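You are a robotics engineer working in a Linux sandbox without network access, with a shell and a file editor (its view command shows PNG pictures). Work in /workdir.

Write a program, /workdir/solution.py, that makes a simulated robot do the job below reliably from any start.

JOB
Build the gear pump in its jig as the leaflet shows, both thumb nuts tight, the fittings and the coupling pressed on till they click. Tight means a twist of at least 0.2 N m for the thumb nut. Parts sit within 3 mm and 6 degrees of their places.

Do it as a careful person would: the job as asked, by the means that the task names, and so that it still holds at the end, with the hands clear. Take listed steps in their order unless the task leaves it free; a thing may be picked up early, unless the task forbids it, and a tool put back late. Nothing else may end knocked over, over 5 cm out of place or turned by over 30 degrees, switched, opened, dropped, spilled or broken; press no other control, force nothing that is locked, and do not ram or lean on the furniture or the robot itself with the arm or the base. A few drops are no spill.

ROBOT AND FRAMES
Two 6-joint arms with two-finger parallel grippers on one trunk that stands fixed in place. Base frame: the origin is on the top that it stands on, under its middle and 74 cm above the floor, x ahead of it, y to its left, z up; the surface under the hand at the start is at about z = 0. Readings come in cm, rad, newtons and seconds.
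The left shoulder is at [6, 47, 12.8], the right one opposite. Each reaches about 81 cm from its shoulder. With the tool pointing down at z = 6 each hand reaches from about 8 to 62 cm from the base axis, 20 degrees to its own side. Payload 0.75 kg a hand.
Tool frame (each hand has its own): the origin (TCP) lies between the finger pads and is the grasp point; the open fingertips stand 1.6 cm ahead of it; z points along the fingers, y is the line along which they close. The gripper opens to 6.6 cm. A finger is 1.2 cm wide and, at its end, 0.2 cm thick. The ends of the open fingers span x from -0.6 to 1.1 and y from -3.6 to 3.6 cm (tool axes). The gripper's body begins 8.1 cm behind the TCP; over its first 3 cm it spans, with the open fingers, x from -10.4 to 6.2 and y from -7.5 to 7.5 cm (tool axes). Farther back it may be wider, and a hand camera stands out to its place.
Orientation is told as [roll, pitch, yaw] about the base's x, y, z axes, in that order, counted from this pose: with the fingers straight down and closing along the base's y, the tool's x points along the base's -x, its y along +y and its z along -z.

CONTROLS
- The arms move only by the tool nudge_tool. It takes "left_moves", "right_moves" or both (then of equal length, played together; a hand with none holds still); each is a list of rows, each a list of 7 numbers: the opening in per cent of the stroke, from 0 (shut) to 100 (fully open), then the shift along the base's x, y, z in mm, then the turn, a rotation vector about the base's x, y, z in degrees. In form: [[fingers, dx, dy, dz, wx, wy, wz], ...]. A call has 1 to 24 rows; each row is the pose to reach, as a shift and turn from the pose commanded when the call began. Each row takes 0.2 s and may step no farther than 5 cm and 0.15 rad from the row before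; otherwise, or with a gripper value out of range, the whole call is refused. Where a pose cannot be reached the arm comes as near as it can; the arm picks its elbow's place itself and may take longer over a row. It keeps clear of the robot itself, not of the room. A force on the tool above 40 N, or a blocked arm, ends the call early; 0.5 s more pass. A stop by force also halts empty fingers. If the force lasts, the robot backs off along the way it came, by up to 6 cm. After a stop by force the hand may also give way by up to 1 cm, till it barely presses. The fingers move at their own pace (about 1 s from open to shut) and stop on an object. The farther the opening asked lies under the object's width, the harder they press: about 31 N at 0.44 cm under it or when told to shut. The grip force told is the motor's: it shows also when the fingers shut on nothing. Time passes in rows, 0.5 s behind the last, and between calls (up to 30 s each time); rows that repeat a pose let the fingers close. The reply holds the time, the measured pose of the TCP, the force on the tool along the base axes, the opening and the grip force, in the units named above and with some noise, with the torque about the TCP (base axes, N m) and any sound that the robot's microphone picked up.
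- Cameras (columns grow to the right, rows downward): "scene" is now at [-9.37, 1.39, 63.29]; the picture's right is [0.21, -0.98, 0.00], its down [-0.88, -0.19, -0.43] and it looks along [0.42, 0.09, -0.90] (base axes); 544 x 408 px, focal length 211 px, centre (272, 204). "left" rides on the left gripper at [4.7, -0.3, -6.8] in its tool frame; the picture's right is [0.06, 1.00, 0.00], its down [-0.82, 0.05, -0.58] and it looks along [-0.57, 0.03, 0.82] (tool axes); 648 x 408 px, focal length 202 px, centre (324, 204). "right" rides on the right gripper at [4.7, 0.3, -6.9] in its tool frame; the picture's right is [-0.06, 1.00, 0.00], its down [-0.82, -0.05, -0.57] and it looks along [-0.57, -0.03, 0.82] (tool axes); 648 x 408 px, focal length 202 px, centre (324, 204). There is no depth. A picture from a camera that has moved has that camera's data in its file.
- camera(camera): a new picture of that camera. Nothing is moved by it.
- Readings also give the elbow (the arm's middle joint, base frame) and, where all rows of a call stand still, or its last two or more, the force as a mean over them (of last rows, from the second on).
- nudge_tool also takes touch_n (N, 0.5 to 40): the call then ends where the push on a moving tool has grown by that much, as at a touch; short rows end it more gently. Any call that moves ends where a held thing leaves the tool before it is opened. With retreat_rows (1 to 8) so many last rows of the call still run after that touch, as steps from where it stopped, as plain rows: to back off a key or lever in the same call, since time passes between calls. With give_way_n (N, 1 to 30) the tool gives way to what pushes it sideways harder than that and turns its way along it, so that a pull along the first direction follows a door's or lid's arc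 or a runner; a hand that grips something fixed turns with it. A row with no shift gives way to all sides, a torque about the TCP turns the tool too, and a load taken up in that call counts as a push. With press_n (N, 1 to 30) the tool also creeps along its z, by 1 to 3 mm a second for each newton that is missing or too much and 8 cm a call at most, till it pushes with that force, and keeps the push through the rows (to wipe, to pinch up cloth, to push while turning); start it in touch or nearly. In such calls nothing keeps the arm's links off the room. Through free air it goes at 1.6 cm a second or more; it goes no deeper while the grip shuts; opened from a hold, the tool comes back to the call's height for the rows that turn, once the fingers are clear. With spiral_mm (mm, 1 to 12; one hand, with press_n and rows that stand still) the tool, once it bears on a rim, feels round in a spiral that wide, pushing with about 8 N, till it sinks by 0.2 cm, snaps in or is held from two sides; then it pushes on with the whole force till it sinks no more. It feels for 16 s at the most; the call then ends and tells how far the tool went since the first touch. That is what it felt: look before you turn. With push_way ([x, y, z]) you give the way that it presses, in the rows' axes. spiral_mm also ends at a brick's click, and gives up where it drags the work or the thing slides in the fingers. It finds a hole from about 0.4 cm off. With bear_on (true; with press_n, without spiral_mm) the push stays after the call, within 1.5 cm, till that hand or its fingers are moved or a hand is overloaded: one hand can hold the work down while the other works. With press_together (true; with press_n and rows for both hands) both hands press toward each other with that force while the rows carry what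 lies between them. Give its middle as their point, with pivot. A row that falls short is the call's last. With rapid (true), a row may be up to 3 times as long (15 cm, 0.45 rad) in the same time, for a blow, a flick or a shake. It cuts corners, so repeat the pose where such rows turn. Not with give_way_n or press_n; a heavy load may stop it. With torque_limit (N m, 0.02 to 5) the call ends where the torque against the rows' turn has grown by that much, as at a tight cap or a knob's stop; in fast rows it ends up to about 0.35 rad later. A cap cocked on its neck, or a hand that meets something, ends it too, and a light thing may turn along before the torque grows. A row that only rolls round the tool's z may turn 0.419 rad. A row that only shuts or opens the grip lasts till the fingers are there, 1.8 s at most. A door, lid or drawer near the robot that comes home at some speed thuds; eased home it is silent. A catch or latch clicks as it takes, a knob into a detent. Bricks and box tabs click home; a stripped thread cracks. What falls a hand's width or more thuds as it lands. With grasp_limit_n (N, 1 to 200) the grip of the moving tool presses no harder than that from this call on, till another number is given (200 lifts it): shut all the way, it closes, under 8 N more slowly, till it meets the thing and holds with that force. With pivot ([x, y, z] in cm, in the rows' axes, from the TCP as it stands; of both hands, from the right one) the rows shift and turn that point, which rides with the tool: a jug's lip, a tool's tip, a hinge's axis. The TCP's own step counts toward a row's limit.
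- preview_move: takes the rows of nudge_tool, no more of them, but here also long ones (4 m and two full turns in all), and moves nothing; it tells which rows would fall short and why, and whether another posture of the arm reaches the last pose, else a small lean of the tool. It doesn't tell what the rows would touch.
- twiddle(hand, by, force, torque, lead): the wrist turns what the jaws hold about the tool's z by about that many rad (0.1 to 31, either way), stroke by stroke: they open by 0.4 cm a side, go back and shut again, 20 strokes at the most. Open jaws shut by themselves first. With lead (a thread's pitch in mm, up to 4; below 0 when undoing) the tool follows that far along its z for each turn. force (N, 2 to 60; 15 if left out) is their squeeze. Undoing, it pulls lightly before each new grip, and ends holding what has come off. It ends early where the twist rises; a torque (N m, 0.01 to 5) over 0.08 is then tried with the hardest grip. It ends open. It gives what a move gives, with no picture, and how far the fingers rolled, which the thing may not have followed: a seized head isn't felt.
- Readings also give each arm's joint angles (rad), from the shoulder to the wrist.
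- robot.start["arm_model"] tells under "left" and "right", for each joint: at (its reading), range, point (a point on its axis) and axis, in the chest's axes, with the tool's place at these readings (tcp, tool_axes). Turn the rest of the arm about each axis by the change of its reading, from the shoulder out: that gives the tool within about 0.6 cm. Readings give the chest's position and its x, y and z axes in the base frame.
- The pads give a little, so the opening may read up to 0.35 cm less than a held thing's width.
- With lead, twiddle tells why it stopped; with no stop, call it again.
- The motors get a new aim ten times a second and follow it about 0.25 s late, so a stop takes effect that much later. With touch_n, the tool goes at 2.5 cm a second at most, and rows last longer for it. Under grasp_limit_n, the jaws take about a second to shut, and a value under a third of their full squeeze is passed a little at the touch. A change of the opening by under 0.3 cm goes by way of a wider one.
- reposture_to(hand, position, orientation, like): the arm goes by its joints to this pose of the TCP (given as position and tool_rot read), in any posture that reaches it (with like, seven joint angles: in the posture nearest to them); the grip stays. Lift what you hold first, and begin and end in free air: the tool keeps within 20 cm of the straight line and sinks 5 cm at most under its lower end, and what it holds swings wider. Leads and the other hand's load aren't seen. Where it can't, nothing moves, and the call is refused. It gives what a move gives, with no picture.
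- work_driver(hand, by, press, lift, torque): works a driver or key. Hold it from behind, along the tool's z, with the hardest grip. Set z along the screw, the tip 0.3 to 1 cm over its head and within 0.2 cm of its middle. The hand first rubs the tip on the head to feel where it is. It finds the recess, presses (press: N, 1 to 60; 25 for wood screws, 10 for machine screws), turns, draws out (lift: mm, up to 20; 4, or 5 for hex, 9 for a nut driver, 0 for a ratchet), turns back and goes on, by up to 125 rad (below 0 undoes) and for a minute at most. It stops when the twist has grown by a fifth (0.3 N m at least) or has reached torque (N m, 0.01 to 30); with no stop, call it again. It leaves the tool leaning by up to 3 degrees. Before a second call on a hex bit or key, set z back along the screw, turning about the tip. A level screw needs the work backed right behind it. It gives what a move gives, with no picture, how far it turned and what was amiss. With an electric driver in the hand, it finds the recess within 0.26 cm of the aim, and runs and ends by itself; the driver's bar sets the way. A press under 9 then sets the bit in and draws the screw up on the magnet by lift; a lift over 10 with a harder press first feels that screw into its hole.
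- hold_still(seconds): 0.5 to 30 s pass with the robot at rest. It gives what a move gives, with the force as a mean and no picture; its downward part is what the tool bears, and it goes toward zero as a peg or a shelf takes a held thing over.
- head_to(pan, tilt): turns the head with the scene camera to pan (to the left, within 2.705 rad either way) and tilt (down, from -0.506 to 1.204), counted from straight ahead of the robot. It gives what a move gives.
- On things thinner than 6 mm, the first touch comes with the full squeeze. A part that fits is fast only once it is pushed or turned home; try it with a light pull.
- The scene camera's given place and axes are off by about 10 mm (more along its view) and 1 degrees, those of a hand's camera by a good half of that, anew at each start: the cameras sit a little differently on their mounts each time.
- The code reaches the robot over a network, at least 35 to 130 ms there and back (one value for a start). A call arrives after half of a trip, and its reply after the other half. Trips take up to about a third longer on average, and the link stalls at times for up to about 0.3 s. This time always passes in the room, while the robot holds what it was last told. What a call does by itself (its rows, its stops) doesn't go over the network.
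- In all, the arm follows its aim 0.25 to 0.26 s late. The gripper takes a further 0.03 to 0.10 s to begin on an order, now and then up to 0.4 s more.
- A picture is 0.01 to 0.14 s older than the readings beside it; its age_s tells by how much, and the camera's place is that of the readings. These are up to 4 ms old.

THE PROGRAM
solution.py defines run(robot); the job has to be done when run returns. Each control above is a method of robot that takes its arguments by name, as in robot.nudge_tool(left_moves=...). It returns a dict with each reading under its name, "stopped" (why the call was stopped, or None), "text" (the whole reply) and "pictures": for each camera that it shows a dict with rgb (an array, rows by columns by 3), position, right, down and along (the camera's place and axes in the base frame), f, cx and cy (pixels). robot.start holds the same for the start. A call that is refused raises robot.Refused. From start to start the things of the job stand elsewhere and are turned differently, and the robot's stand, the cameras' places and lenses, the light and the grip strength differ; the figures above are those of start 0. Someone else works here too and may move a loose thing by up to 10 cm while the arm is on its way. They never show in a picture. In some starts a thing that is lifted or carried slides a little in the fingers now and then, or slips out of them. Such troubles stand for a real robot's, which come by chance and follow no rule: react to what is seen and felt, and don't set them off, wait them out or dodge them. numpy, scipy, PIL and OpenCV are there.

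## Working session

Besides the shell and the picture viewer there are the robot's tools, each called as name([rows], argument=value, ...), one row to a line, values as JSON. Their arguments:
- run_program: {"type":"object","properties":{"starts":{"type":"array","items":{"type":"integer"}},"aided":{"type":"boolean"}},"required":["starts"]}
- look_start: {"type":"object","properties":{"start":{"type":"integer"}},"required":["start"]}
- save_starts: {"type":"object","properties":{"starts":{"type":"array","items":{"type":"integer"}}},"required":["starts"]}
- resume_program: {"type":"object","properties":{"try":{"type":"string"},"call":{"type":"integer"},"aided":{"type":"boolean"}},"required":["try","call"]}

Start 0 reads:
t: 0.0
left_position: [36.09, 21.18, 22.43]
left_tool_rot: [0.007, 0.011, -0.001]
left_wrist_force: [0.0, 0.8, -1.0]
left_ft_torque: [-0.06, 0.0, 0.02]
left_gripper_width: 6.61
left_finger_force: 0.1
left_joint angles: [0.709, 0.134, 0.0, 1.414, 0.002, 1.607, 0.707]
left_elbow: [13.49, 40.21, 41.47]
right_position: [34.46, -8.04, 22.36]
right_tool_rot: [-0.01, 0.007, 0.0]
right_wrist_force: [-0.5, 0.8, 0.7]
right_ft_torque: [0.02, 0.0, 0.01]
right_gripper_width: 6.6
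right_finger_force: 0.0
right_joint angles: [0.939, 0.476, 0.0, 0.908, 0.0, 1.772, 0.939]
right_elbow: [17.19, -31.63, 36.85]
chest position: [-0.01, 0.01, 12.8]
chest axes: [[1.0, 0.0, 0.0], [0.0, 1.0, 0.0], [0.0, 0.0, 1.0]]
head pan, tilt: [0.208, 1.126]
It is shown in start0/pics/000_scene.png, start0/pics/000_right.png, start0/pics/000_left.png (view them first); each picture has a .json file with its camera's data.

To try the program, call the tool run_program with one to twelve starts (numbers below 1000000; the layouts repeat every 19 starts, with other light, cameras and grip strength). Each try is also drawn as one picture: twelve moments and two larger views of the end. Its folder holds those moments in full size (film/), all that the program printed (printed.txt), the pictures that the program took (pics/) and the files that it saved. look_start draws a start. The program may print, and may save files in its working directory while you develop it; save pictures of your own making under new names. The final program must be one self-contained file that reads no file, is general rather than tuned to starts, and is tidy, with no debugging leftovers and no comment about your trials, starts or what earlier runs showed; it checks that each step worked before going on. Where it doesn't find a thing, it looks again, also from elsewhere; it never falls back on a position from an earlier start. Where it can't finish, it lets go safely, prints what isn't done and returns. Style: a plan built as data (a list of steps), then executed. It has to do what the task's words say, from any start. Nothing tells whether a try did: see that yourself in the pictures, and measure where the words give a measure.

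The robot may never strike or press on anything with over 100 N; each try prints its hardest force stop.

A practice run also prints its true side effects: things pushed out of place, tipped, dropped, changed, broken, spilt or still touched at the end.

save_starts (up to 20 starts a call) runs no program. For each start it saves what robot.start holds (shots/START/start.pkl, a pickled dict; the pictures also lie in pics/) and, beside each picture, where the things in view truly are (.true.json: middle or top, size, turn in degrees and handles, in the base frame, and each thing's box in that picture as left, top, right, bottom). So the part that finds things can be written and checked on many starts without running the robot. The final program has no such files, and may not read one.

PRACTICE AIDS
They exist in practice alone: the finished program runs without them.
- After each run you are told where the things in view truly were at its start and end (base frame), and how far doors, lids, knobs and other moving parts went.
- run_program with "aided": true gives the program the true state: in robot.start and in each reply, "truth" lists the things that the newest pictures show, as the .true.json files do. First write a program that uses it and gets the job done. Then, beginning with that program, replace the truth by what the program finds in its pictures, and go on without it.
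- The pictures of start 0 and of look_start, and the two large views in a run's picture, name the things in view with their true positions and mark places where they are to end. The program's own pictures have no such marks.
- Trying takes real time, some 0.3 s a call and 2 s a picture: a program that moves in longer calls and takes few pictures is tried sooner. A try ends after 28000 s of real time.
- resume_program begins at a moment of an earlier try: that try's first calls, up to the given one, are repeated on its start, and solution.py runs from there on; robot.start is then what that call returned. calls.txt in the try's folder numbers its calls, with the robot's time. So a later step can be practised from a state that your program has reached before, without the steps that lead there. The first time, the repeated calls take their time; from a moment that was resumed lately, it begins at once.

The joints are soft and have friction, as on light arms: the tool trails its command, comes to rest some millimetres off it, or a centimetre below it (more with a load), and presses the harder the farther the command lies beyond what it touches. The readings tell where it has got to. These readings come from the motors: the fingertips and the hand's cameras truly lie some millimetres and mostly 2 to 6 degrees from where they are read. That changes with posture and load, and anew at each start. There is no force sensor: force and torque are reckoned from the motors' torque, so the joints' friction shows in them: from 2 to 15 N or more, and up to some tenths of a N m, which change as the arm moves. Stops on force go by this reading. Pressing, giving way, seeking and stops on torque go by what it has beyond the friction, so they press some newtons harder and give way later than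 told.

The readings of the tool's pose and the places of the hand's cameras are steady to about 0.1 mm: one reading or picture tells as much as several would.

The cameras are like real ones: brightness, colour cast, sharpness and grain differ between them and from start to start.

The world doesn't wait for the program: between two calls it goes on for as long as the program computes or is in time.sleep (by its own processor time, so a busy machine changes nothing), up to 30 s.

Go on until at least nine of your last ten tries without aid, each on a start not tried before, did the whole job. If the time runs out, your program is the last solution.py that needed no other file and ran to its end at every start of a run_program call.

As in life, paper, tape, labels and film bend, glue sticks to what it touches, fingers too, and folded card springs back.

```bash
cd /workdir; ls -laR . | head -50; cat start0/pics/*.json; nproc; free -g; python3 --version
```

```text
.:
total 16
drwxr-xr-x  4 agent agent 4096 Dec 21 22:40 .
drwxr-xr-x 22 root  root  4096 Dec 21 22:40 ..
drwxr-xr-x  2 agent agent 4096 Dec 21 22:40 pics
drwxr-xr-x  3 agent agent 4096 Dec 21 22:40 start0

./pics:
total 8
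drwxr-xr-x 2 agent agent 4096 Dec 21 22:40 .
drwxr-xr-x 4 agent agent 4096 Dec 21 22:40 ..

./start0:
total 12
drwxr-xr-x 3 agent agent 4096 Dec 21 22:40 .
drwxr-xr-x 4 agent agent 4096 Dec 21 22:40 ..
drwxr-xr-x 2 agent agent 4096 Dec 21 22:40 pics

./start0/pics:
total 940
drwxr-xr-x 2 agent agent   4096 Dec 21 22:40 .
drwxr-xr-x 3 agent agent   4096 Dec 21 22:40 ..
-rw-r--r-- 1 agent agent    193 Jan  1  1970 000_left.json
-rw-r--r-- 1 agent agent 312403 Jan  1  1970 000_left.png
-rw-r--r-- 1 agent agent    196 Jan  1  1970 000_right.json
-rw-r--r-- 1 agent agent 317535 Jan  1  1970 000_right.png
-rw-r--r-- 1 agent agent    192 Jan  1  1970 000_scene.json
-rw-r--r-- 1 agent agent 304417 Jan  1  1970 000_scene.png
{"position": [31.52, 20.86, 29.3], "right": [-0.0571, 0.9983, 0.0089], "down": [0.8224, 0.042, 0.5674], "along": [0.5661, 0.0397, -0.8234], "f": 202.2, "cx": 324.0, "cy": 204.0, "age_s": 0.043}{"position": [29.79, -7.69, 29.21], "right": [0.0598, 0.9982, -0.0102], "down": [0.8209, -0.0433, 0.5694], "along": [0.5679, -0.0425, -0.822], "f": 202.2, "cx": 324.0, "cy": 204.0, "age_s": 0.034}{"position": [-9.37, 1.39, 63.29], "right": [0.2056, -0.9786, 0.0], "down": [-0.8835, -0.1856, -0.43], "along": [0.4208, 0.0884, -0.9028], "f": 211.1, "cx": 272.0, "cy": 204.0, "age_s": 0.031}2
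               total        used        free      shared  buff/cache   available
Mem:               3           0           3           0           0           3
Swap:              0           0           0
Python 3.13.15
```

View /workdir/start0/pics/000_scene.png

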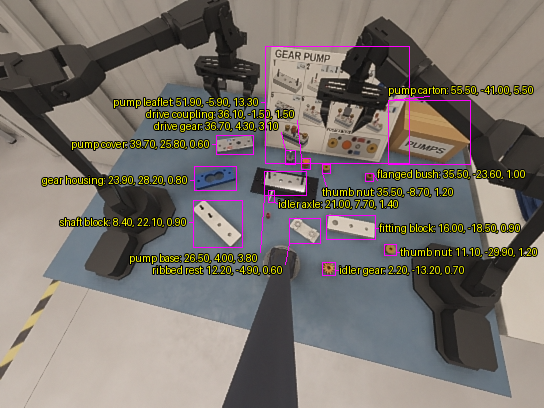

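View /workdir/start0/pics/000_right.png

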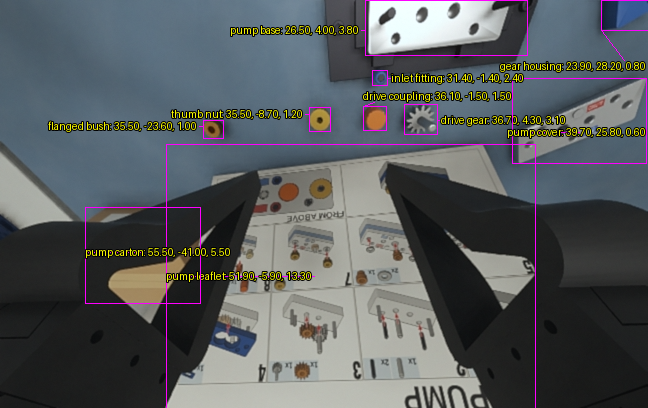

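View /workdir/start0/pics/000_left.png

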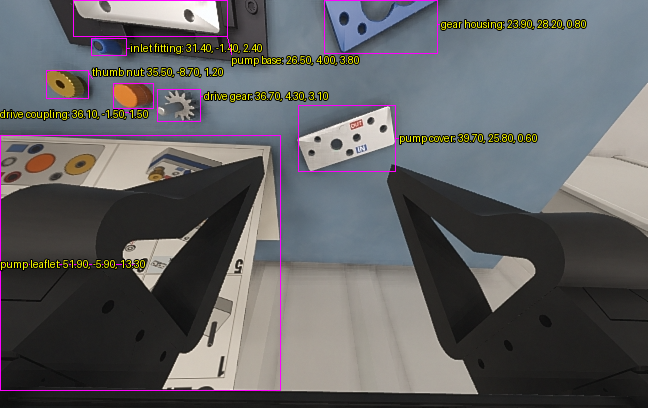

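save_starts(starts=[0,1,2,3,4,5,6,7,8,9,10,11,12,13,14,15,16,17,18])

```text
shots/0: start.pkl, pics/000_scene.true.json, pics/000_right.true.json, pics/000_left.true.json
shots/1: start.pkl, pics/000_scene.true.json, pics/000_right.true.json, pics/000_left.true.json
shots/2: start.pkl, pics/000_scene.true.json, pics/000_right.true.json, pics/000_left.true.json
shots/3: start.pkl, pics/000_scene.true.json, pics/000_right.true.json, pics/000_left.true.json
shots/4: start.pkl, pics/000_scene.true.json, pics/000_right.true.json, pics/000_left.true.json
shots/5: start.pkl, pics/000_scene.true.json, pics/000_right.true.json, pics/000_left.true.json
shots/6: start.pkl, pics/000_scene.true.json, pics/000_right.true.json, pics/000_left.true.json
shots/7: start.pkl, pics/000_scene.true.json, pics/000_right.true.json, pics/000_left.true.json
shots/8: start.pkl, pics/000_scene.true.json, pics/000_right.true.json, pics/000_left.true.json
shots/9: start.pkl, pics/000_scene.true.json, pics/000_right.true.json, pics/000_left.true.json
shots/10: start.pkl, pics/000_scene.true.json, pics/000_right.true.json, pics/000_left.true.json
shots/11: start.pkl, pics/000_scene.true.json, pics/000_right.true.json, pics/000_left.true.json
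shots/12: start.pkl, pics/000_scene.true.json, pics/000_right.true.json, pics/000_left.true.json
shots/13: start.pkl, pics/000_scene.true.json, pics/000_right.true.json, pics/000_left.true.json
shots/14: start.pkl, pics/000_scene.true.json, pics/000_right.true.json, pics/000_left.true.json
shots/15: start.pkl, pics/000_scene.true.json, pics/000_right.true.json, pics/000_left.true.json
shots/16: start.pkl, pics/000_scene.true.json, pics/000_right.true.json, pics/000_left.true.json
shots/17: start.pkl, pics/000_scene.true.json, pics/000_right.true.json, pics/000_left.true.json
shots/18: start.pkl, pics/000_scene.true.json, pics/000_right.true.json, pics/000_left.true.json
```

look_start(start=1)

```text
t: 0.0
left_position: [29.67, 29.59, 32.5]
left_tool_rot: [0.004, 0.005, 0.0]
left_wrist_force: [0.0, -0.6, 0.1]
left_ft_torque: [0.01, 0.01, 0.0]
left_gripper_width: 6.6
left_finger_force: 0.1
left_joint angles: [0.635, -0.166, 0.0, 1.428, 0.0, 1.887, 0.634]
left_elbow: [6.82, 46.39, 43.43]
right_position: [28.98, -0.42, 22.33]
right_tool_rot: [-0.011, 0.005, 0.004]
right_wrist_force: [0.1, 0.5, -0.6]
right_ft_torque: [-0.03, 0.02, -0.01]
right_gripper_width: 6.64
right_finger_force: 0.0
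right_joint angles: [1.112, 0.719, 0.0, 0.483, 0.002, 1.953, 1.108]
right_elbow: [16.82, -25.43, 31.41]
chest position: [0.0, -0.01, 12.79]
chest axes: [[1.0, 0.0, 0.0], [0.0, 1.0, 0.0], [0.0, 0.0, 1.0]]
head pan, tilt: [-0.037, 1.166]
pictures: runs/002_start1/pics/000_scene.png, runs/002_start1/pics/000_right.png, runs/002_start1/pics/000_left.png
```

```bash
cd /workdir; ls -R shots/0 runs; cat shots/0/pics/000_scene.true.json; echo; cat shots/0/pics/000_right.true.json; echo; python3 -c "
import pickle
d=pickle.load(open('shots/0/start.pkl','rb'))
for k,v in d.items():
    if k=='pictures':
        for c,p in v.items(): print(c,{a:(b if a!='rgb' else b.shape) for a,b in p.items()})
    else: print(k,':',v)
"; pip list 2>/dev/null
```

```text
runs:
002_start1

runs/002_start1:
pics

runs/002_start1/pics:
000_left.json
000_left.png
000_right.json
000_right.png
000_scene.json
000_scene.png

shots/0:
pics
start.pkl

shots/0/pics:
000_left.json
000_left.png
000_left.true.json
000_right.json
000_right.png
000_right.true.json
000_scene.json
000_scene.png
000_scene.true.json
{"time_s": 0.0, "things": [{"name": "idler axle", "centre": [21.0, 7.7, 1.4], "size": [1.0, 1.0, 3.8], "yaw": -87.0, "tilt": 54, "foot_top_z": [-0.2, 3.1], "box": [268, 190, 274, 202]}, {"name": "drive gear", "centre": [36.7, 4.3, 3.1], "size": [3.5, 3.5, 6.2], "yaw": -93.0, "tilt": 0, "foot_top_z": [0.0, 6.2], "box": [285, 150, 295, 164]}, {"name": "idler gear", "centre": [2.2, -13.2, 0.7], "size": [3.5, 3.5, 1.4], "yaw": -126.0, "tilt": 0, "foot_top_z": [0.0, 1.4], "box": [322, 262, 335, 275]}, {"name": "gear housing", "centre": [23.9, 28.2, 0.8], "size": [13.4, 5.4, 1.5], "yaw": -60.0, "tilt": 0, "foot_top_z": [0.0, 1.5], "box": [194, 166, 236, 190]}, {"name": "pump cover", "centre": [39.7, 25.8, 0.6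], "size": [13.4, 5.4, 1.2], "yaw": 114.0, "tilt": 0, "foot_top_z": [0.0, 1.2], "box": [216, 135, 253, 154]}, {"name": "flanged bush", "centre": [35.5, -23.6, 1.0], "size": [2.2, 2.2, 2.0], "yaw": 72.0, "tilt": 0, "foot_top_z": [0.0, 2.0], "box": [365, 173, 373, 181]}, {"name": "inlet fitting", "centre": [31.4, -1.4, 2.4], "size": [1.3, 1.3, 3.1], "yaw": 0.0, "tilt": 0, "foot_top_z": [0.8, 3.9]}, {"name": "thumb nut", "centre": [11.1, -29.9, 1.2], "size": [2.7, 2.7, 2.4], "yaw": -27.0, "tilt": 0, "foot_top_z": [0.0, 2.4], "box": [384, 244, 396, 255]}, {"name": "thumb nut", "centre": [35.5, -8.7, 1.2], "size": [2.7, 2.7, 2.4], "yaw": -40.0, "tilt": 0, "foot_top_z": [0.0, 2.4], "box": [322, 164, 330, 173]}, {"name": "drive coupling", "centre": [36.1, -1.5, 1.5], "size": [2.5, 2.5, 3.0], "yaw": 149.0, "tilt": 0, "foot_top_z": [0.0, 3.0], "box": [301, 158, 310, 169]}, {"name": "pump leaflet", "centre": [51.9, -5.9, 13.3], "size": [42.0, 19.3, 26.5], "yaw": -88.0, "tilt": 0, "foot_top_z": [0.0, 26.5], "box": [265, 46, 409, 163]}, {"name": "pump base", "centre": [26.5, 4.0, 3.8], "size": [13.4, 5.4, 5.9], "yaw": -90.0, "tilt": 0, "foot_top_z": [0.8, 6.7], "box": [264, 171, 306, 195]}, {"name": "fitting block", "centre": [16.0, -18.5, 0.9], "size": [14.0, 4.6, 1.8], "yaw": -90.0, "tilt": 0, "foot_top_z": [0.0, 1.8], "box": [326, 215, 375, 239]}, {"name": "ribbed rest", "centre": [12.2, -4.9, 0.6], "size": [9.0, 3.6, 1.2], "yaw": -115.0, "tilt": 0, "foot_top_z": [0.0, 1.2], "box": [289, 218, 320, 243]}, {"name": "shaft block", "centre": [8.4, 22.1, 0.9], "size": [17.6, 4.6, 1.8], "yaw": -120.0, "tilt": 0, "foot_top_z": [0.0, 1.8], "box": [193, 200, 242, 247]}, {"name": "pump carton", "centre": [55.5, -41.0, 5.5], "size": [20.0, 14.0, 11.0], "yaw": -95.0, "tilt": 0, "foot_top_z":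 [0.0, 11.0], "box": [388, 100, 470, 164]}]}
{"time_s": 0.0, "things": [{"name": "idler axle", "centre": [21.0, 7.7, 1.4], "size": [1.0, 1.0, 3.8], "yaw": -87.0, "tilt": 54, "foot_top_z": [-0.2, 3.1]}, {"name": "drive gear", "centre": [36.7, 4.3, 3.1], "size": [3.5, 3.5, 6.2], "yaw": -93.0, "tilt": 0, "foot_top_z": [0.0, 6.2], "box": [404, 104, 437, 134]}, {"name": "idler gear", "centre": [2.2, -13.2, 0.7], "size": [3.5, 3.5, 1.4], "yaw": -126.0, "tilt": 0, "foot_top_z": [0.0, 1.4]}, {"name": "gear housing", "centre": [23.9, 28.2, 0.8], "size": [13.4, 5.4, 1.5], "yaw": -60.0, "tilt": 0, "foot_top_z": [0.0, 1.5], "box": [601, 0, 648, 30]}, {"name": "pump cover", "centre": [39.7, 25.8, 0.6], "size": [13.4, 5.4, 1.2], "yaw": 114.0, "tilt": 0, "foot_top_z": [0.0, 1.2], "box": [512, 78, 646, 163]}, {"name": "flanged bush", "centre": [35.5, -23.6, 1.0], "size": [2.2, 2.2, 2.0], "yaw": 72.0, "tilt": 0, "foot_top_z": [0.0, 2.0], "box": [203, 120, 223, 138]}, {"name": "inlet fitting", "centre": [31.4, -1.4, 2.4], "size": [1.3, 1.3, 3.1], "yaw": 0.0, "tilt": 0, "foot_top_z": [0.8, 3.9], "box": [372, 70, 387, 85]}, {"name": "thumb nut", "centre": [11.1, -29.9, 1.2], "size": [2.7, 2.7, 2.4], "yaw": -27.0, "tilt": 0, "foot_top_z": [0.0, 2.4]}, {"name": "thumb nut", "centre": [35.5, -8.7, 1.2], "size": [2.7, 2.7, 2.4], "yaw": -40.0, "tilt": 0, "foot_top_z": [0.0, 2.4], "box": [309, 107, 330, 131]}, {"name": "drive coupling", "centre": [36.1, -1.5, 1.5], "size": [2.5, 2.5, 3.0], "yaw": 149.0, "tilt": 0, "foot_top_z": [0.0, 3.0], "box": [363, 106, 386, 130]}, {"name": "pump leaflet", "centre": [51.9, -5.9, 13.3], "size": [42.0, 19.3, 26.5], "yaw": -88.0, "tilt": 0, "foot_top_z": [0.0, 26.5], "box": [166, 144, 535, 408]}, {"name": "pump base", "centre": [26.5, 4.0, 3.8], "size": [13.4, 5.4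, 5.9], "yaw": -90.0, "tilt": 0, "foot_top_z": [0.8, 6.7], "box": [365, 0, 527, 55]}, {"name": "fitting block", "centre": [16.0, -18.5, 0.9], "size": [14.0, 4.6, 1.8], "yaw": -90.0, "tilt": 0, "foot_top_z": [0.0, 1.8]}, {"name": "ribbed rest", "centre": [12.2, -4.9, 0.6], "size": [9.0, 3.6, 1.2], "yaw": -115.0, "tilt": 0, "foot_top_z": [0.0, 1.2]}, {"name": "shaft block", "centre": [8.4, 22.1, 0.9], "size": [17.6, 4.6, 1.8], "yaw": -120.0, "tilt": 0, "foot_top_z": [0.0, 1.8]}, {"name": "pump carton", "centre": [55.5, -41.0, 5.5], "size": [20.0, 14.0, 11.0], "yaw": -95.0, "tilt": 0, "foot_top_z": [0.0, 11.0], "box": [85, 207, 200, 303]}]}
stopped : None
text : t: 0.0
left_position: [36.09, 21.18, 22.43]
left_tool_rot: [0.007, 0.011, -0.001]
left_wrist_force: [0.0, 0.8, -1.0]
left_ft_torque: [-0.06, 0.0, 0.02]
left_gripper_width: 6.61
left_finger_force: 0.1
left_joint angles: [0.709, 0.134, 0.0, 1.414, 0.002, 1.607, 0.707]
left_elbow: [13.49, 40.21, 41.47]
right_position: [34.46, -8.04, 22.36]
right_tool_rot: [-0.01, 0.007, 0.0]
right_wrist_force: [-0.5, 0.8, 0.7]
right_ft_torque: [0.02, 0.0, 0.01]
right_gripper_width: 6.6
right_finger_force: 0.0
right_joint angles: [0.939, 0.476, 0.0, 0.908, 0.0, 1.772, 0.939]
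right_elbow: [17.19, -31.63, 36.85]
chest position: [-0.01, 0.01, 12.8]
chest axes: [[1.0, 0.0, 0.0], [0.0, 1.0, 0.0], [0.0, 0.0, 1.0]]
head pan, tilt: [0.208, 1.126]
t : 0.0
left_position : [36.09, 21.18, 22.43]
left_tool_rot : [0.007, 0.011, -0.001]
left_wrist_force : [0.0, 0.8, -1.0]
left_ft_torque : [-0.06, 0.0, 0.02]
left_gripper_width : 6.61
left_finger_force : 0.1
left_joint angles : [0.709, 0.134, 0.0, 1.414, 0.002, 1.607, 0.707]
left_elbow : [13.49, 40.21, 41.47]
right_position : [34.46, -8.04, 22.36]
right_tool_rot : [-0.01, 0.007, 0.0]
right_wrist_force : [-0.5, 0.8, 0.7]
right_ft_torque : [0.02, 0.0, 0.01]
right_gripper_width : 6.6
right_finger_force : 0.0
right_joint angles : [0.939, 0.476, 0.0, 0.908, 0.0, 1.772, 0.939]
right_elbow : [17.19, -31.63, 36.85]
chest position : [-0.01, 0.01, 12.8]
chest axes : [[1.0, 0.0, 0.0], [0.0, 1.0, 0.0], [0.0, 0.0, 1.0]]
head pan, tilt : [0.208, 1.126]
scene {'position': array([-9.37,  1.39, 63.29]), 'right': array([ 0.2056, -0.9786,  0.    ]), 'down': array([-0.8835, -0.1856, -0.43  ]), 'along': array([ 0.4208,  0.0884, -0.9028]), 'f': 211.1, 'cx': 272.0, 'cy': 204.0, 'age_s': 0.031, 'rgb': (408, 544, 3)}
right {'position': array([29.79, -7.69, 29.21]), 'right': array([ 0.0598,  0.9982, -0.0102]), 'down': array([ 0.8209, -0.0433,  0.5694]), 'along': array([ 0.5679, -0.0425, -0.822 ]), 'f': 202.2, 'cx': 324.0, 'cy': 204.0, 'age_s': 0.034, 'rgb': (408, 648, 3)}
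left {'position': array([31.52, 20.86, 29.3 ]), 'right': array([-0.0571,  0.9983,  0.0089]), 'down': array([0.8224, 0.042 , 0.5674]), 'along': array([ 0.5661,  0.0397, -0.8234]), 'f': 202.2, 'cx': 324.0, 'cy': 204.0, 'age_s': 0.043, 'rgb': (408, 648, 3)}
arm_model : {'left': {'at': [0.70913, 0.13422, 0.0, 1.41372, 0.00122, 1.60658, 0.70633], 'range': [[-3.05433, 3.05433], [-1.81514, 1.22173], [0.0, 0.0], [0.03491, 3.10669], [-3.05433, 3.05433], [-1.8326, 2.19911], [-3.05433, 3.05433]], 'point': [[6.0, 47.0, -4.8], [6.0, 47.0, 0.0], [6.0, 47.0, 0.0], [13.53, 40.54, 28.94], [28.7, 27.52, 29.39], [36.29, 21.01, 29.62], [36.18, 21.09, 19.15]], 'axis': [[0.0, 0.0, -1.0], [0.6511, 0.759, 0.0], [0.0, 0.0, 0.0], [0.6511, 0.759, 0.0], [-0.7588, 0.651, -0.0228], [0.6512, 0.7589, -0.0012], [0.0106, -0.0076, 0.9999]], 'slides': [False, False, False, False, False, False, False], 'tcp': [36.09, 21.16, 9.65], 'tool_axes': [[-1.0, 0.0019, 0.0099], [0.002, 1.0, 0.0076], [-0.0098, 0.0076, -0.9999]]}, 'right': {'at': [0.93986, 0.4763, 0.0, 0.90705, 0.0007, 1.77203, 0.93899], 'range': [[-3.05433, 3.05433], [-1.81514, 1.22173], [0.0, 0.0], [0.03491, 3.10669], [-3.05433, 3.05433], [-1.8326, 2.19911], [-3.05433, 3.05433]], 'point': [[6.0, -47.0, -4.8], [6.0, -47.0, 0.0], [6.0, -47.0, 0.0], [17.24, -31.62, 23.94], [28.83, -15.76, 27.66], [34.62, -7.82, 29.53], [34.53, -7.94, 19.06]], 'axis': [[0.0, 0.0, 1.0], [-0.8074, 0.59, 0.0], [0.0, 0.0, 0.0], [-0.8074, 0.59, 0.0], [0.5796, 0.7933, 0.1864], [-0.8075, 0.5899, 0.0006], [-0.0086, -0.0107, -0.9999]], 'slides': [False, False, False, False, False, False, False], 'tcp': [34.46, -8.04, 9.56], 'tool_axes': [[-1.0, -0.0001, 0.0078], [-0.0002, 0.9999, -0.0107], [-0.0078, -0.0107, -0.9999]]}}
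```

View /workdir/runs/002_start1/pics/000_scene.png

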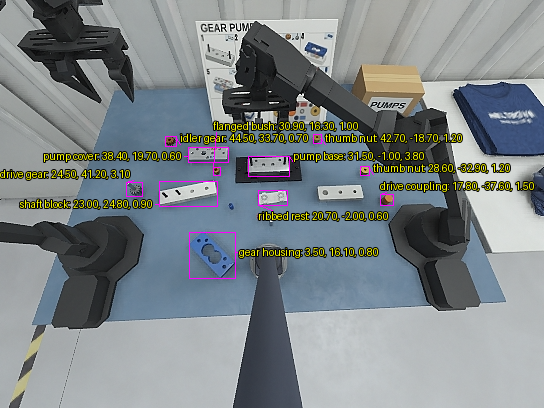

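```bash
cd /workdir; mkdir -p tmp; cat > tmp/lst.py <<'E'
import json,glob
for s in range(19):
    th={}
    for c in ['scene','right','left']:
        d=json.load(open(f'shots/{s}/pics/000_{c}.true.json'))
        for t in d['things']:
            th[(t['name'],tuple(t['centre']))]=t
    print('---',s)
    for k,t in sorted(th.items()):
        print(f"{t['name']:16s}",t['centre'],t['size'],t['yaw'],t['tilt'],t['foot_top_z'], {k:v for k,v in t.items() if k not in('name','centre','size','yaw','tilt','foot_top_z','box')} or '')
E
python3 tmp/lst.py | head -130; python3 -c "import cv2,scipy,numpy,PIL;print(cv2.__version__,scipy.__version__,numpy.__version__,PIL.__version__)"; python3 -c "import torch" ; python3 -c "import sklearn"; python3 -c "import matplotlib"; python3 -c "import mujoco"; which gcc g++ cc
python3 - <<'E'
import pickle,cv2
for s in [0,1,2,3]:
    d=pickle.load(open(f'/workdir/shots/{s}/start.pkl','rb'))
    im=d['pictures']['scene']['rgb']
    cv2.imwrite(f'/workdir/tmp/s{s}.png',cv2.resize(im[30:330,100:480,::-1],None,fx=4,fy=4,interpolation=cv2.INTER_CUBIC))
E
```

```text
--- 0
drive coupling   [36.1, -1.5, 1.5] [2.5, 2.5, 3.0] 149.0 0 [0.0, 3.0] 
drive gear       [36.7, 4.3, 3.1] [3.5, 3.5, 6.2] -93.0 0 [0.0, 6.2] 
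fitting block    [16.0, -18.5, 0.9] [14.0, 4.6, 1.8] -90.0 0 [0.0, 1.8] 
flanged bush     [35.5, -23.6, 1.0] [2.2, 2.2, 2.0] 72.0 0 [0.0, 2.0] 
gear housing     [23.9, 28.2, 0.8] [13.4, 5.4, 1.5] -60.0 0 [0.0, 1.5] 
idler axle       [21.0, 7.7, 1.4] [1.0, 1.0, 3.8] -87.0 54 [-0.2, 3.1] 
idler gear       [2.2, -13.2, 0.7] [3.5, 3.5, 1.4] -126.0 0 [0.0, 1.4] 
inlet fitting    [31.4, -1.4, 2.4] [1.3, 1.3, 3.1] 0.0 0 [0.8, 3.9] 
pump base        [26.5, 4.0, 3.8] [13.4, 5.4, 5.9] -90.0 0 [0.8, 6.7] 
pump carton      [55.5, -41.0, 5.5] [20.0, 14.0, 11.0] -95.0 0 [0.0, 11.0] 
pump cover       [39.7, 25.8, 0.6] [13.4, 5.4, 1.2] 114.0 0 [0.0, 1.2] 
pump leaflet     [51.9, -5.9, 13.3] [42.0, 19.3, 26.5] -88.0 0 [0.0, 26.5] 
ribbed rest      [12.2, -4.9, 0.6] [9.0, 3.6, 1.2] -115.0 0 [0.0, 1.2] 
shaft block      [8.4, 22.1, 0.9] [17.6, 4.6, 1.8] -120.0 0 [0.0, 1.8] 
thumb nut        [11.1, -29.9, 1.2] [2.7, 2.7, 2.4] -27.0 0 [0.0, 2.4] 
thumb nut        [35.5, -8.7, 1.2] [2.7, 2.7, 2.4] -40.0 0 [0.0, 2.4] 
--- 1
dowel            [21.8, 31.3, 2.3] [0.8, 0.8, 3.6] -79.0 0 [0.5, 4.1] 
dowel            [22.6, 27.3, 2.3] [0.8, 0.8, 3.6] -79.0 0 [0.5, 4.1] 
drive coupling   [17.8, -37.6, 1.5] [2.5, 2.5, 3.0] -44.0 0 [0.0, 3.0] 
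drive gear       [24.5, 41.2, 3.1] [3.5, 3.5, 6.2] 176.0 0 [0.0, 6.2] 
flanged bush     [30.9, 16.3, 1.0] [2.2, 2.2, 2.0] -149.0 0 [0.0, 2.0] 
gear housing     [3.5, 16.1, 0.8] [13.4, 5.4, 1.5] -135.0 0 [0.0, 1.5] 
idler gear       [44.5, 33.7, 0.7] [3.5, 3.5, 1.4] 118.0 0 [0.0, 1.4] 
inlet fitting    [17.5, 10.9, 1.6] [1.3, 1.3, 3.1] -36.0 0 [0.0, 3.1] 
pump base        [31.5, -1.0, 3.8] [13.4, 5.4, 5.9] -90.0 0 [0.8, 6.7] 
pump cover       [38.4, 19.7, 0.6] [13.4, 5.4, 1.2] -92.0 0 [0.0, 1.2] 
ribbed rest      [20.7, -2.0, 0.6] [9.0, 3.6, 1.2] -84.0 0 [0.0, 1.2] 
shaft block      [23.0, 24.8, 0.9] [17.6, 4.6, 1.8] -79.0 0 [0.0, 1.8] 
small washer     [20.4, 0.6, 1.4] [2.0, 2.0, 0.3] -84.0 0 [1.2, 1.5] 
small washer     [20.9, -4.6, 1.4] [2.0, 2.0, 0.3] -84.0 0 [1.2, 1.5] 
thumb nut        [28.6, -32.9, 1.2] [2.7, 2.7, 2.4] -136.0 0 [0.0, 2.4] 
thumb nut        [42.7, -18.7, 1.2] [2.7, 2.7, 2.4] -67.0 0 [0.0, 2.4] 
--- 2
dowel            [23.5, 20.5, 2.3] [0.8, 0.8, 3.6] -76.0 0 [0.5, 4.1] 
dowel            [24.4, 16.6, 2.3] [0.8, 0.8, 3.6] -76.0 0 [0.5, 4.1] 
drive coupling   [34.4, -44.7, 1.5] [2.5, 2.5, 3.0] 168.0 0 [0.0, 3.0] 
drive gear       [47.5, -16.6, 3.1] [3.5, 3.5, 6.2] 14.0 0 [0.0, 6.2] 
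fitting block    [26.0, -28.5, 0.9] [14.0, 4.6, 1.8] -90.0 0 [0.0, 1.8] 
flanged bush     [29.8, -12.6, 1.0] [2.2, 2.2, 2.0] -150.0 0 [0.0, 2.0] 
gear housing     [35.3, 19.4, 0.8] [13.4, 5.4, 1.5] -97.0 0 [0.0, 1.5] 
idler axle       [27.3, 30.3, 1.9] [1.0, 1.0, 3.8] -8.0 0 [0.0, 3.8] 
idler gear       [24.9, 0.9, 0.7] [3.5, 3.5, 1.4] -126.0 0 [0.0, 1.4] 
outlet fitting   [31.9, -40.0, 1.6] [1.3, 1.3, 3.1] 93.0 0 [0.0, 3.1] 
pump base        [36.5, -6.0, 3.8] [13.4, 5.4, 5.9] -90.0 0 [0.8, 6.7] 
pump cover       [45.0, 16.8, 0.6] [13.4, 5.4, 1.2] -101.0 0 [0.0, 1.2] 
small washer     [25.0, -12.6, 1.4] [2.0, 2.0, 0.3] -90.0 0 [1.2, 1.5] 
small washer     [25.0, -7.4, 1.4] [2.0, 2.0, 0.3] -90.0 0 [1.2, 1.5] 
thumb nut        [12.9, -34.7, 1.2] [2.7, 2.7, 2.4] -157.0 0 [0.0, 2.4] 
thumb nut        [49.5, -5.3, 1.2] [2.7, 2.7, 2.4] -146.0 0 [0.0, 2.4] 
--- 3
drive coupling   [25.9, -22.6, 1.5] [2.5, 2.5, 3.0] 166.0 0 [0.0, 3.0] 
drive gear       [34.8, 4.9, 3.1] [3.5, 3.5, 6.2] -146.0 0 [0.0, 6.2] 
flanged bush     [16.4, -10.7, 1.0] [2.2, 2.2, 2.0] -109.0 0 [0.0, 2.0] 
gear housing     [34.4, 17.9, 0.8] [13.4, 5.4, 1.5] -115.0 0 [0.0, 1.5] 
idler axle       [24.8, 13.8, 1.9] [1.0, 1.0, 3.8] -36.0 0 [0.0, 3.8] 
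idler gear       [38.7, -2.1, 0.7] [3.5, 3.5, 1.4] -150.0 0 [0.0, 1.4] 
inlet fitting    [41.7, 3.0, 1.6] [1.3, 1.3, 3.1] 63.0 0 [0.0, 3.1] 
outlet fitting   [9.5, -23.6, 1.6] [1.3, 1.3, 3.1] 39.0 0 [0.0, 3.1] 
pump base        [26.5, -1.0, 3.8] [13.4, 5.4, 5.9] -90.0 0 [0.8, 6.7] 
pump cover       [28.7, 34.3, 0.6] [13.4, 5.4, 1.2] 173.0 0 [0.0, 1.2] 
pump leaflet     [55.4, -9.8, 13.3] [42.0, 19.3, 26.5] -87.0 0 [0.0, 26.5] 
ribbed rest      [12.3, 0.9, 0.6] [9.0, 3.6, 1.2] -116.0 0 [0.0, 1.2] 
small washer     [11.1, -1.4, 1.4] [2.0, 2.0, 0.3] -116.0 0 [1.2, 1.5] 
small washer     [13.4, 3.3, 1.4] [2.0, 2.0, 0.3] -116.0 0 [1.2, 1.5] 
thumb nut        [38.5, -16.0, 1.2] [2.7, 2.7, 2.4] -14.0 0 [0.0, 2.4] 
thumb nut        [41.3, -23.3, 1.2] [2.7, 2.7, 2.4] -137.0 0 [0.0, 2.4] 
--- 4
drive coupling   [45.1, -12.2, 1.5] [2.5, 2.5, 3.0] -151.0 0 [0.0, 3.0] 
drive gear       [30.1, -5.7, 3.1] [3.5, 3.5, 6.2] -9.0 0 [0.0, 6.2] 
fitting block    [26.0, -28.5, 0.9] [14.0, 4.6, 1.8] -90.0 0 [0.0, 1.8] 
flanged bush     [24.9, 3.0, 1.0] [2.2, 2.2, 2.0] 44.0 0 [0.0, 2.0] 
gear housing     [31.3, 17.1, 0.8] [13.4, 5.4, 1.5] -106.0 0 [0.0, 1.5] 
idler axle       [45.0, -3.3, 1.9] [1.0, 1.0, 3.8] 16.0 0 [0.0, 3.8] 
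idler gear       [15.1, -13.2, 0.7] [3.5, 3.5, 1.4] -171.0 0 [0.0, 1.4] 
inlet fitting    [48.5, -34.5, 1.6] [1.3, 1.3, 3.1] -124.0 0 [0.0, 3.1] 
outlet fitting   [39.8, -27.6, 1.6] [1.3, 1.3, 3.1] -29.0 0 [0.0, 3.1] 
pump base        [36.5, -6.0, 3.8] [13.4, 5.4, 5.9] -90.0 0 [0.8, 6.7] 
pump cover       [54.3, 24.7, 0.6] [13.4, 5.4, 1.2] 17.0 0 [0.0, 1.2] 
ribbed rest      [21.4, -12.1, 0.6] [9.0, 3.6, 1.2] -101.0 0 [0.0, 1.2] 
shaft block      [14.0, 5.1, 0.9] [17.6, 4.6, 1.8] -113.0 0 [0.0, 1.8] 
small washer     [21.9, -9.6, 1.4] [2.0, 2.0, 0.3] -101.0 0 [1.2, 1.5] 
thumb nut        [32.6, -21.6, 1.2] [2.7, 2.7, 2.4] 59.0 0 [0.0, 2.4] 
thumb nut        [48.6, 0.6, 1.2] [2.7, 2.7, 2.4] -98.0 0 [0.0, 2.4] 
--- 5
drive coupling   [2.5, -22.0, 1.5] [2.5, 2.5, 3.0] 159.0 0 [0.0, 3.0] 
drive gear       [8.1, 15.8, 3.1] [3.5, 3.5, 6.2] -120.0 0 [0.0, 6.2] 
flanged bush     [40.2, -13.7, 1.0] [2.2, 2.2, 2.0] -115.0 0 [0.0, 2.0] 
gear housing     [39.7, 0.8, 0.8] [13.4, 5.4, 1.5] -91.0 0 [0.0, 1.5] 
idler axle       [1.7, 27.7, 1.9] [1.0, 1.0, 3.8] -118.0 0 [0.0, 3.8] 
idler gear       [14.8, -0.9, 0.7] [3.5, 3.5, 1.4] 93.0 0 [0.0, 1.4] 
inlet fitting    [-3.2, -25.6, 1.6] [1.3, 1.3, 3.1] 62.0 0 [0.0, 3.1] 
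outlet fitting   [4.0, -31.5, 1.6] [1.3, 1.3, 3.1] -107.0 0 [0.0, 3.1] 
pump base        [26.5, -6.0, 3.8] [13.4, 5.4, 5.9] -90.0 0 [0.8, 6.7] 
pump cover       [35.2, 17.8, 0.6] [13.4, 5.4, 1.2] -112.0 0 [0.0, 1.2] 
pump leaflet     [54.8, -8.4, 13.3] [42.0, 19.3, 26.5] -90.0 0 [0.0, 26.5] 
shaft block      [20.6, 15.8, 0.9] [17.6, 4.6, 1.8] -78.0 0 [0.0, 1.8] 
small washer     [11.1, -11.0, 1.4] [2.0, 2.0, 0.3] -60.0 0 [1.2, 1.5] 
small washer     [13.7, -15.5, 1.4] [2.0, 2.0, 0.3] -60.0 0 [1.2, 1.5] 
thumb nut        [27.7, -38.1, 1.2] [2.7, 2.7, 2.4] -139.0 0 [0.0, 2.4] 
thumb nut        [28.5, -22.7, 1.2] [2.7, 2.7, 2.4] -51.0 0 [0.0, 2.4] 
--- 6
drive coupling   [49.0, -15.9, 1.5] [2.5, 2.5, 3.0] -95.0 0 [0.0, 3.0] 
drive gear       [11.5, 27.6, 3.1] [3.5, 3.5, 6.2] -46.0 0 [0.0, 6.2] 
flanged bush     [35.7, -22.9, 1.0] [2.2, 2.2, 2.0] -143.0 0 [0.0, 2.0] 
gear housing     [26.3, 15.8, 0.8] [13.4, 5.4, 1.5] -62.0 0 [0.0, 1.5] 
idler axle       [43.6, 6.9, 1.9] [1.0, 1.0, 3.8] 132.0 0 [0.0, 3.8] 
idler gear       [49.5, 7.1, 0.7] [3.5, 3.5, 1.4] -12.0 0 [0.0, 1.4] 
inlet fitting    [41.8, -30.1, 1.6] [1.3, 1.3, 3.1] -107.0 0 [0.0, 3.1] 
outlet fitting   [26.6, -2.9, 1.6] [1.3, 1.3, 3.1] 11.0 0 [0.0, 3.1] 
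pump base        [36.5, -6.0, 3.8] [13.4, 5.4, 5.9] -90.0 0 [0.8, 6.7] 
pump cover       [45.3, 24.3, 0.6] [13.4, 5.4, 1.2] -118.0 0 [0.0, 1.2] 
ribbed rest      [22.5, -11.2, 0.6] [9.0, 3.6, 1.2] -64.0 0 [0.0, 1.2] 
shaft block      [16.2, 14.7, 0.9] [17.6, 4.6, 1.8] -88.0 0 [0.0, 1.8] 
small washer     [21.4, -8.8, 1.4] [2.0, 2.0, 0.3] -64.0 0 [1.2, 1.5] 
small washer     [23.7, -13.5, 1.4] [2.0, 2.0, 0.3] -64.0 0 [1.2, 1.5] 
thumb nut        [43.6, -36.3, 1.2] [2.7, 2.7, 2.4] 123.0 0 [0.0, 2.4] 
thumb nut        [49.4, -21.6, 1.2] [2.7, 2.7, 2.4] -65.0 0 [0.0, 2.4] 
--- 7
drive coupling   [21.9, -21.8, 1.5] [2.5, 2.5, 3.0] -61.0 0 [0.0, 3.0] 
drive gear       [17.9, 29.4, 3.1] [3.5, 3.5, 6.2] -101.0 0 [0.0, 6.2] 
flanged bush     [38.2, 1.3, 1.0] [2.2, 2.2, 2.0] 98.0 0 [0.0, 2.0] 
gear housing     [25.6, 20.6, 0.8] [13.4, 5.4, 1.5] -96.0 0 [0.0, 1.5] 
idler axle       [33.4, 6.9, 1.9] [1.0, 1.0, 3.8] -158.0 0 [0.0, 3.8] 
idler gear       [1.0, 9.5, 0.7] [3.5, 3.5, 1.4] -3.0 0 [0.0, 1.4] 
inlet fitting    [38.2, -24.4, 1.6] [1.3, 1.3, 3.1] -168.0 0 [0.0, 3.1] 
outlet fitting   [31.6, -21.4, 1.6] [1.3, 1.3, 3.1] 81.0 0 [0.0, 3.1] 
pump base        [26.5, -6.0, 3.8] [13.4, 5.4, 5.9] -90.0 0 [0.8, 6.7] 
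pump cover       [36.4, 16.8, 0.6] [13.4, 5.4, 1.2] -120.0 0 [0.0, 1.2] 
4.12.0 1.16.1 2.3.5 12.3.0Traceback (most recent call last):
  File "<string>", line 1, in <module>
    import torch
ModuleNotFoundError: No module named 'torch'
Traceback (most recent call last):
  File "<string>", line 1, in <module>
    import sklearn
ModuleNotFoundError: No module named 'sklearn'
Traceback (most recent call last):
  File "<string>", line 1, in <module>
    import matplotlib
ModuleNotFoundError: No module named 'matplotlib'
which: no gcc in (/usr/local/sbin:/usr/local/bin:/usr/sbin:/usr/bin:/sbin:/bin)
which: no g++ in (/usr/local/sbin:/usr/local/bin:/usr/sbin:/usr/bin:/sbin:/bin)
which: no cc in (/usr/local/sbin:/usr/local/bin:/usr/sbin:/usr/bin:/sbin:/bin)
```

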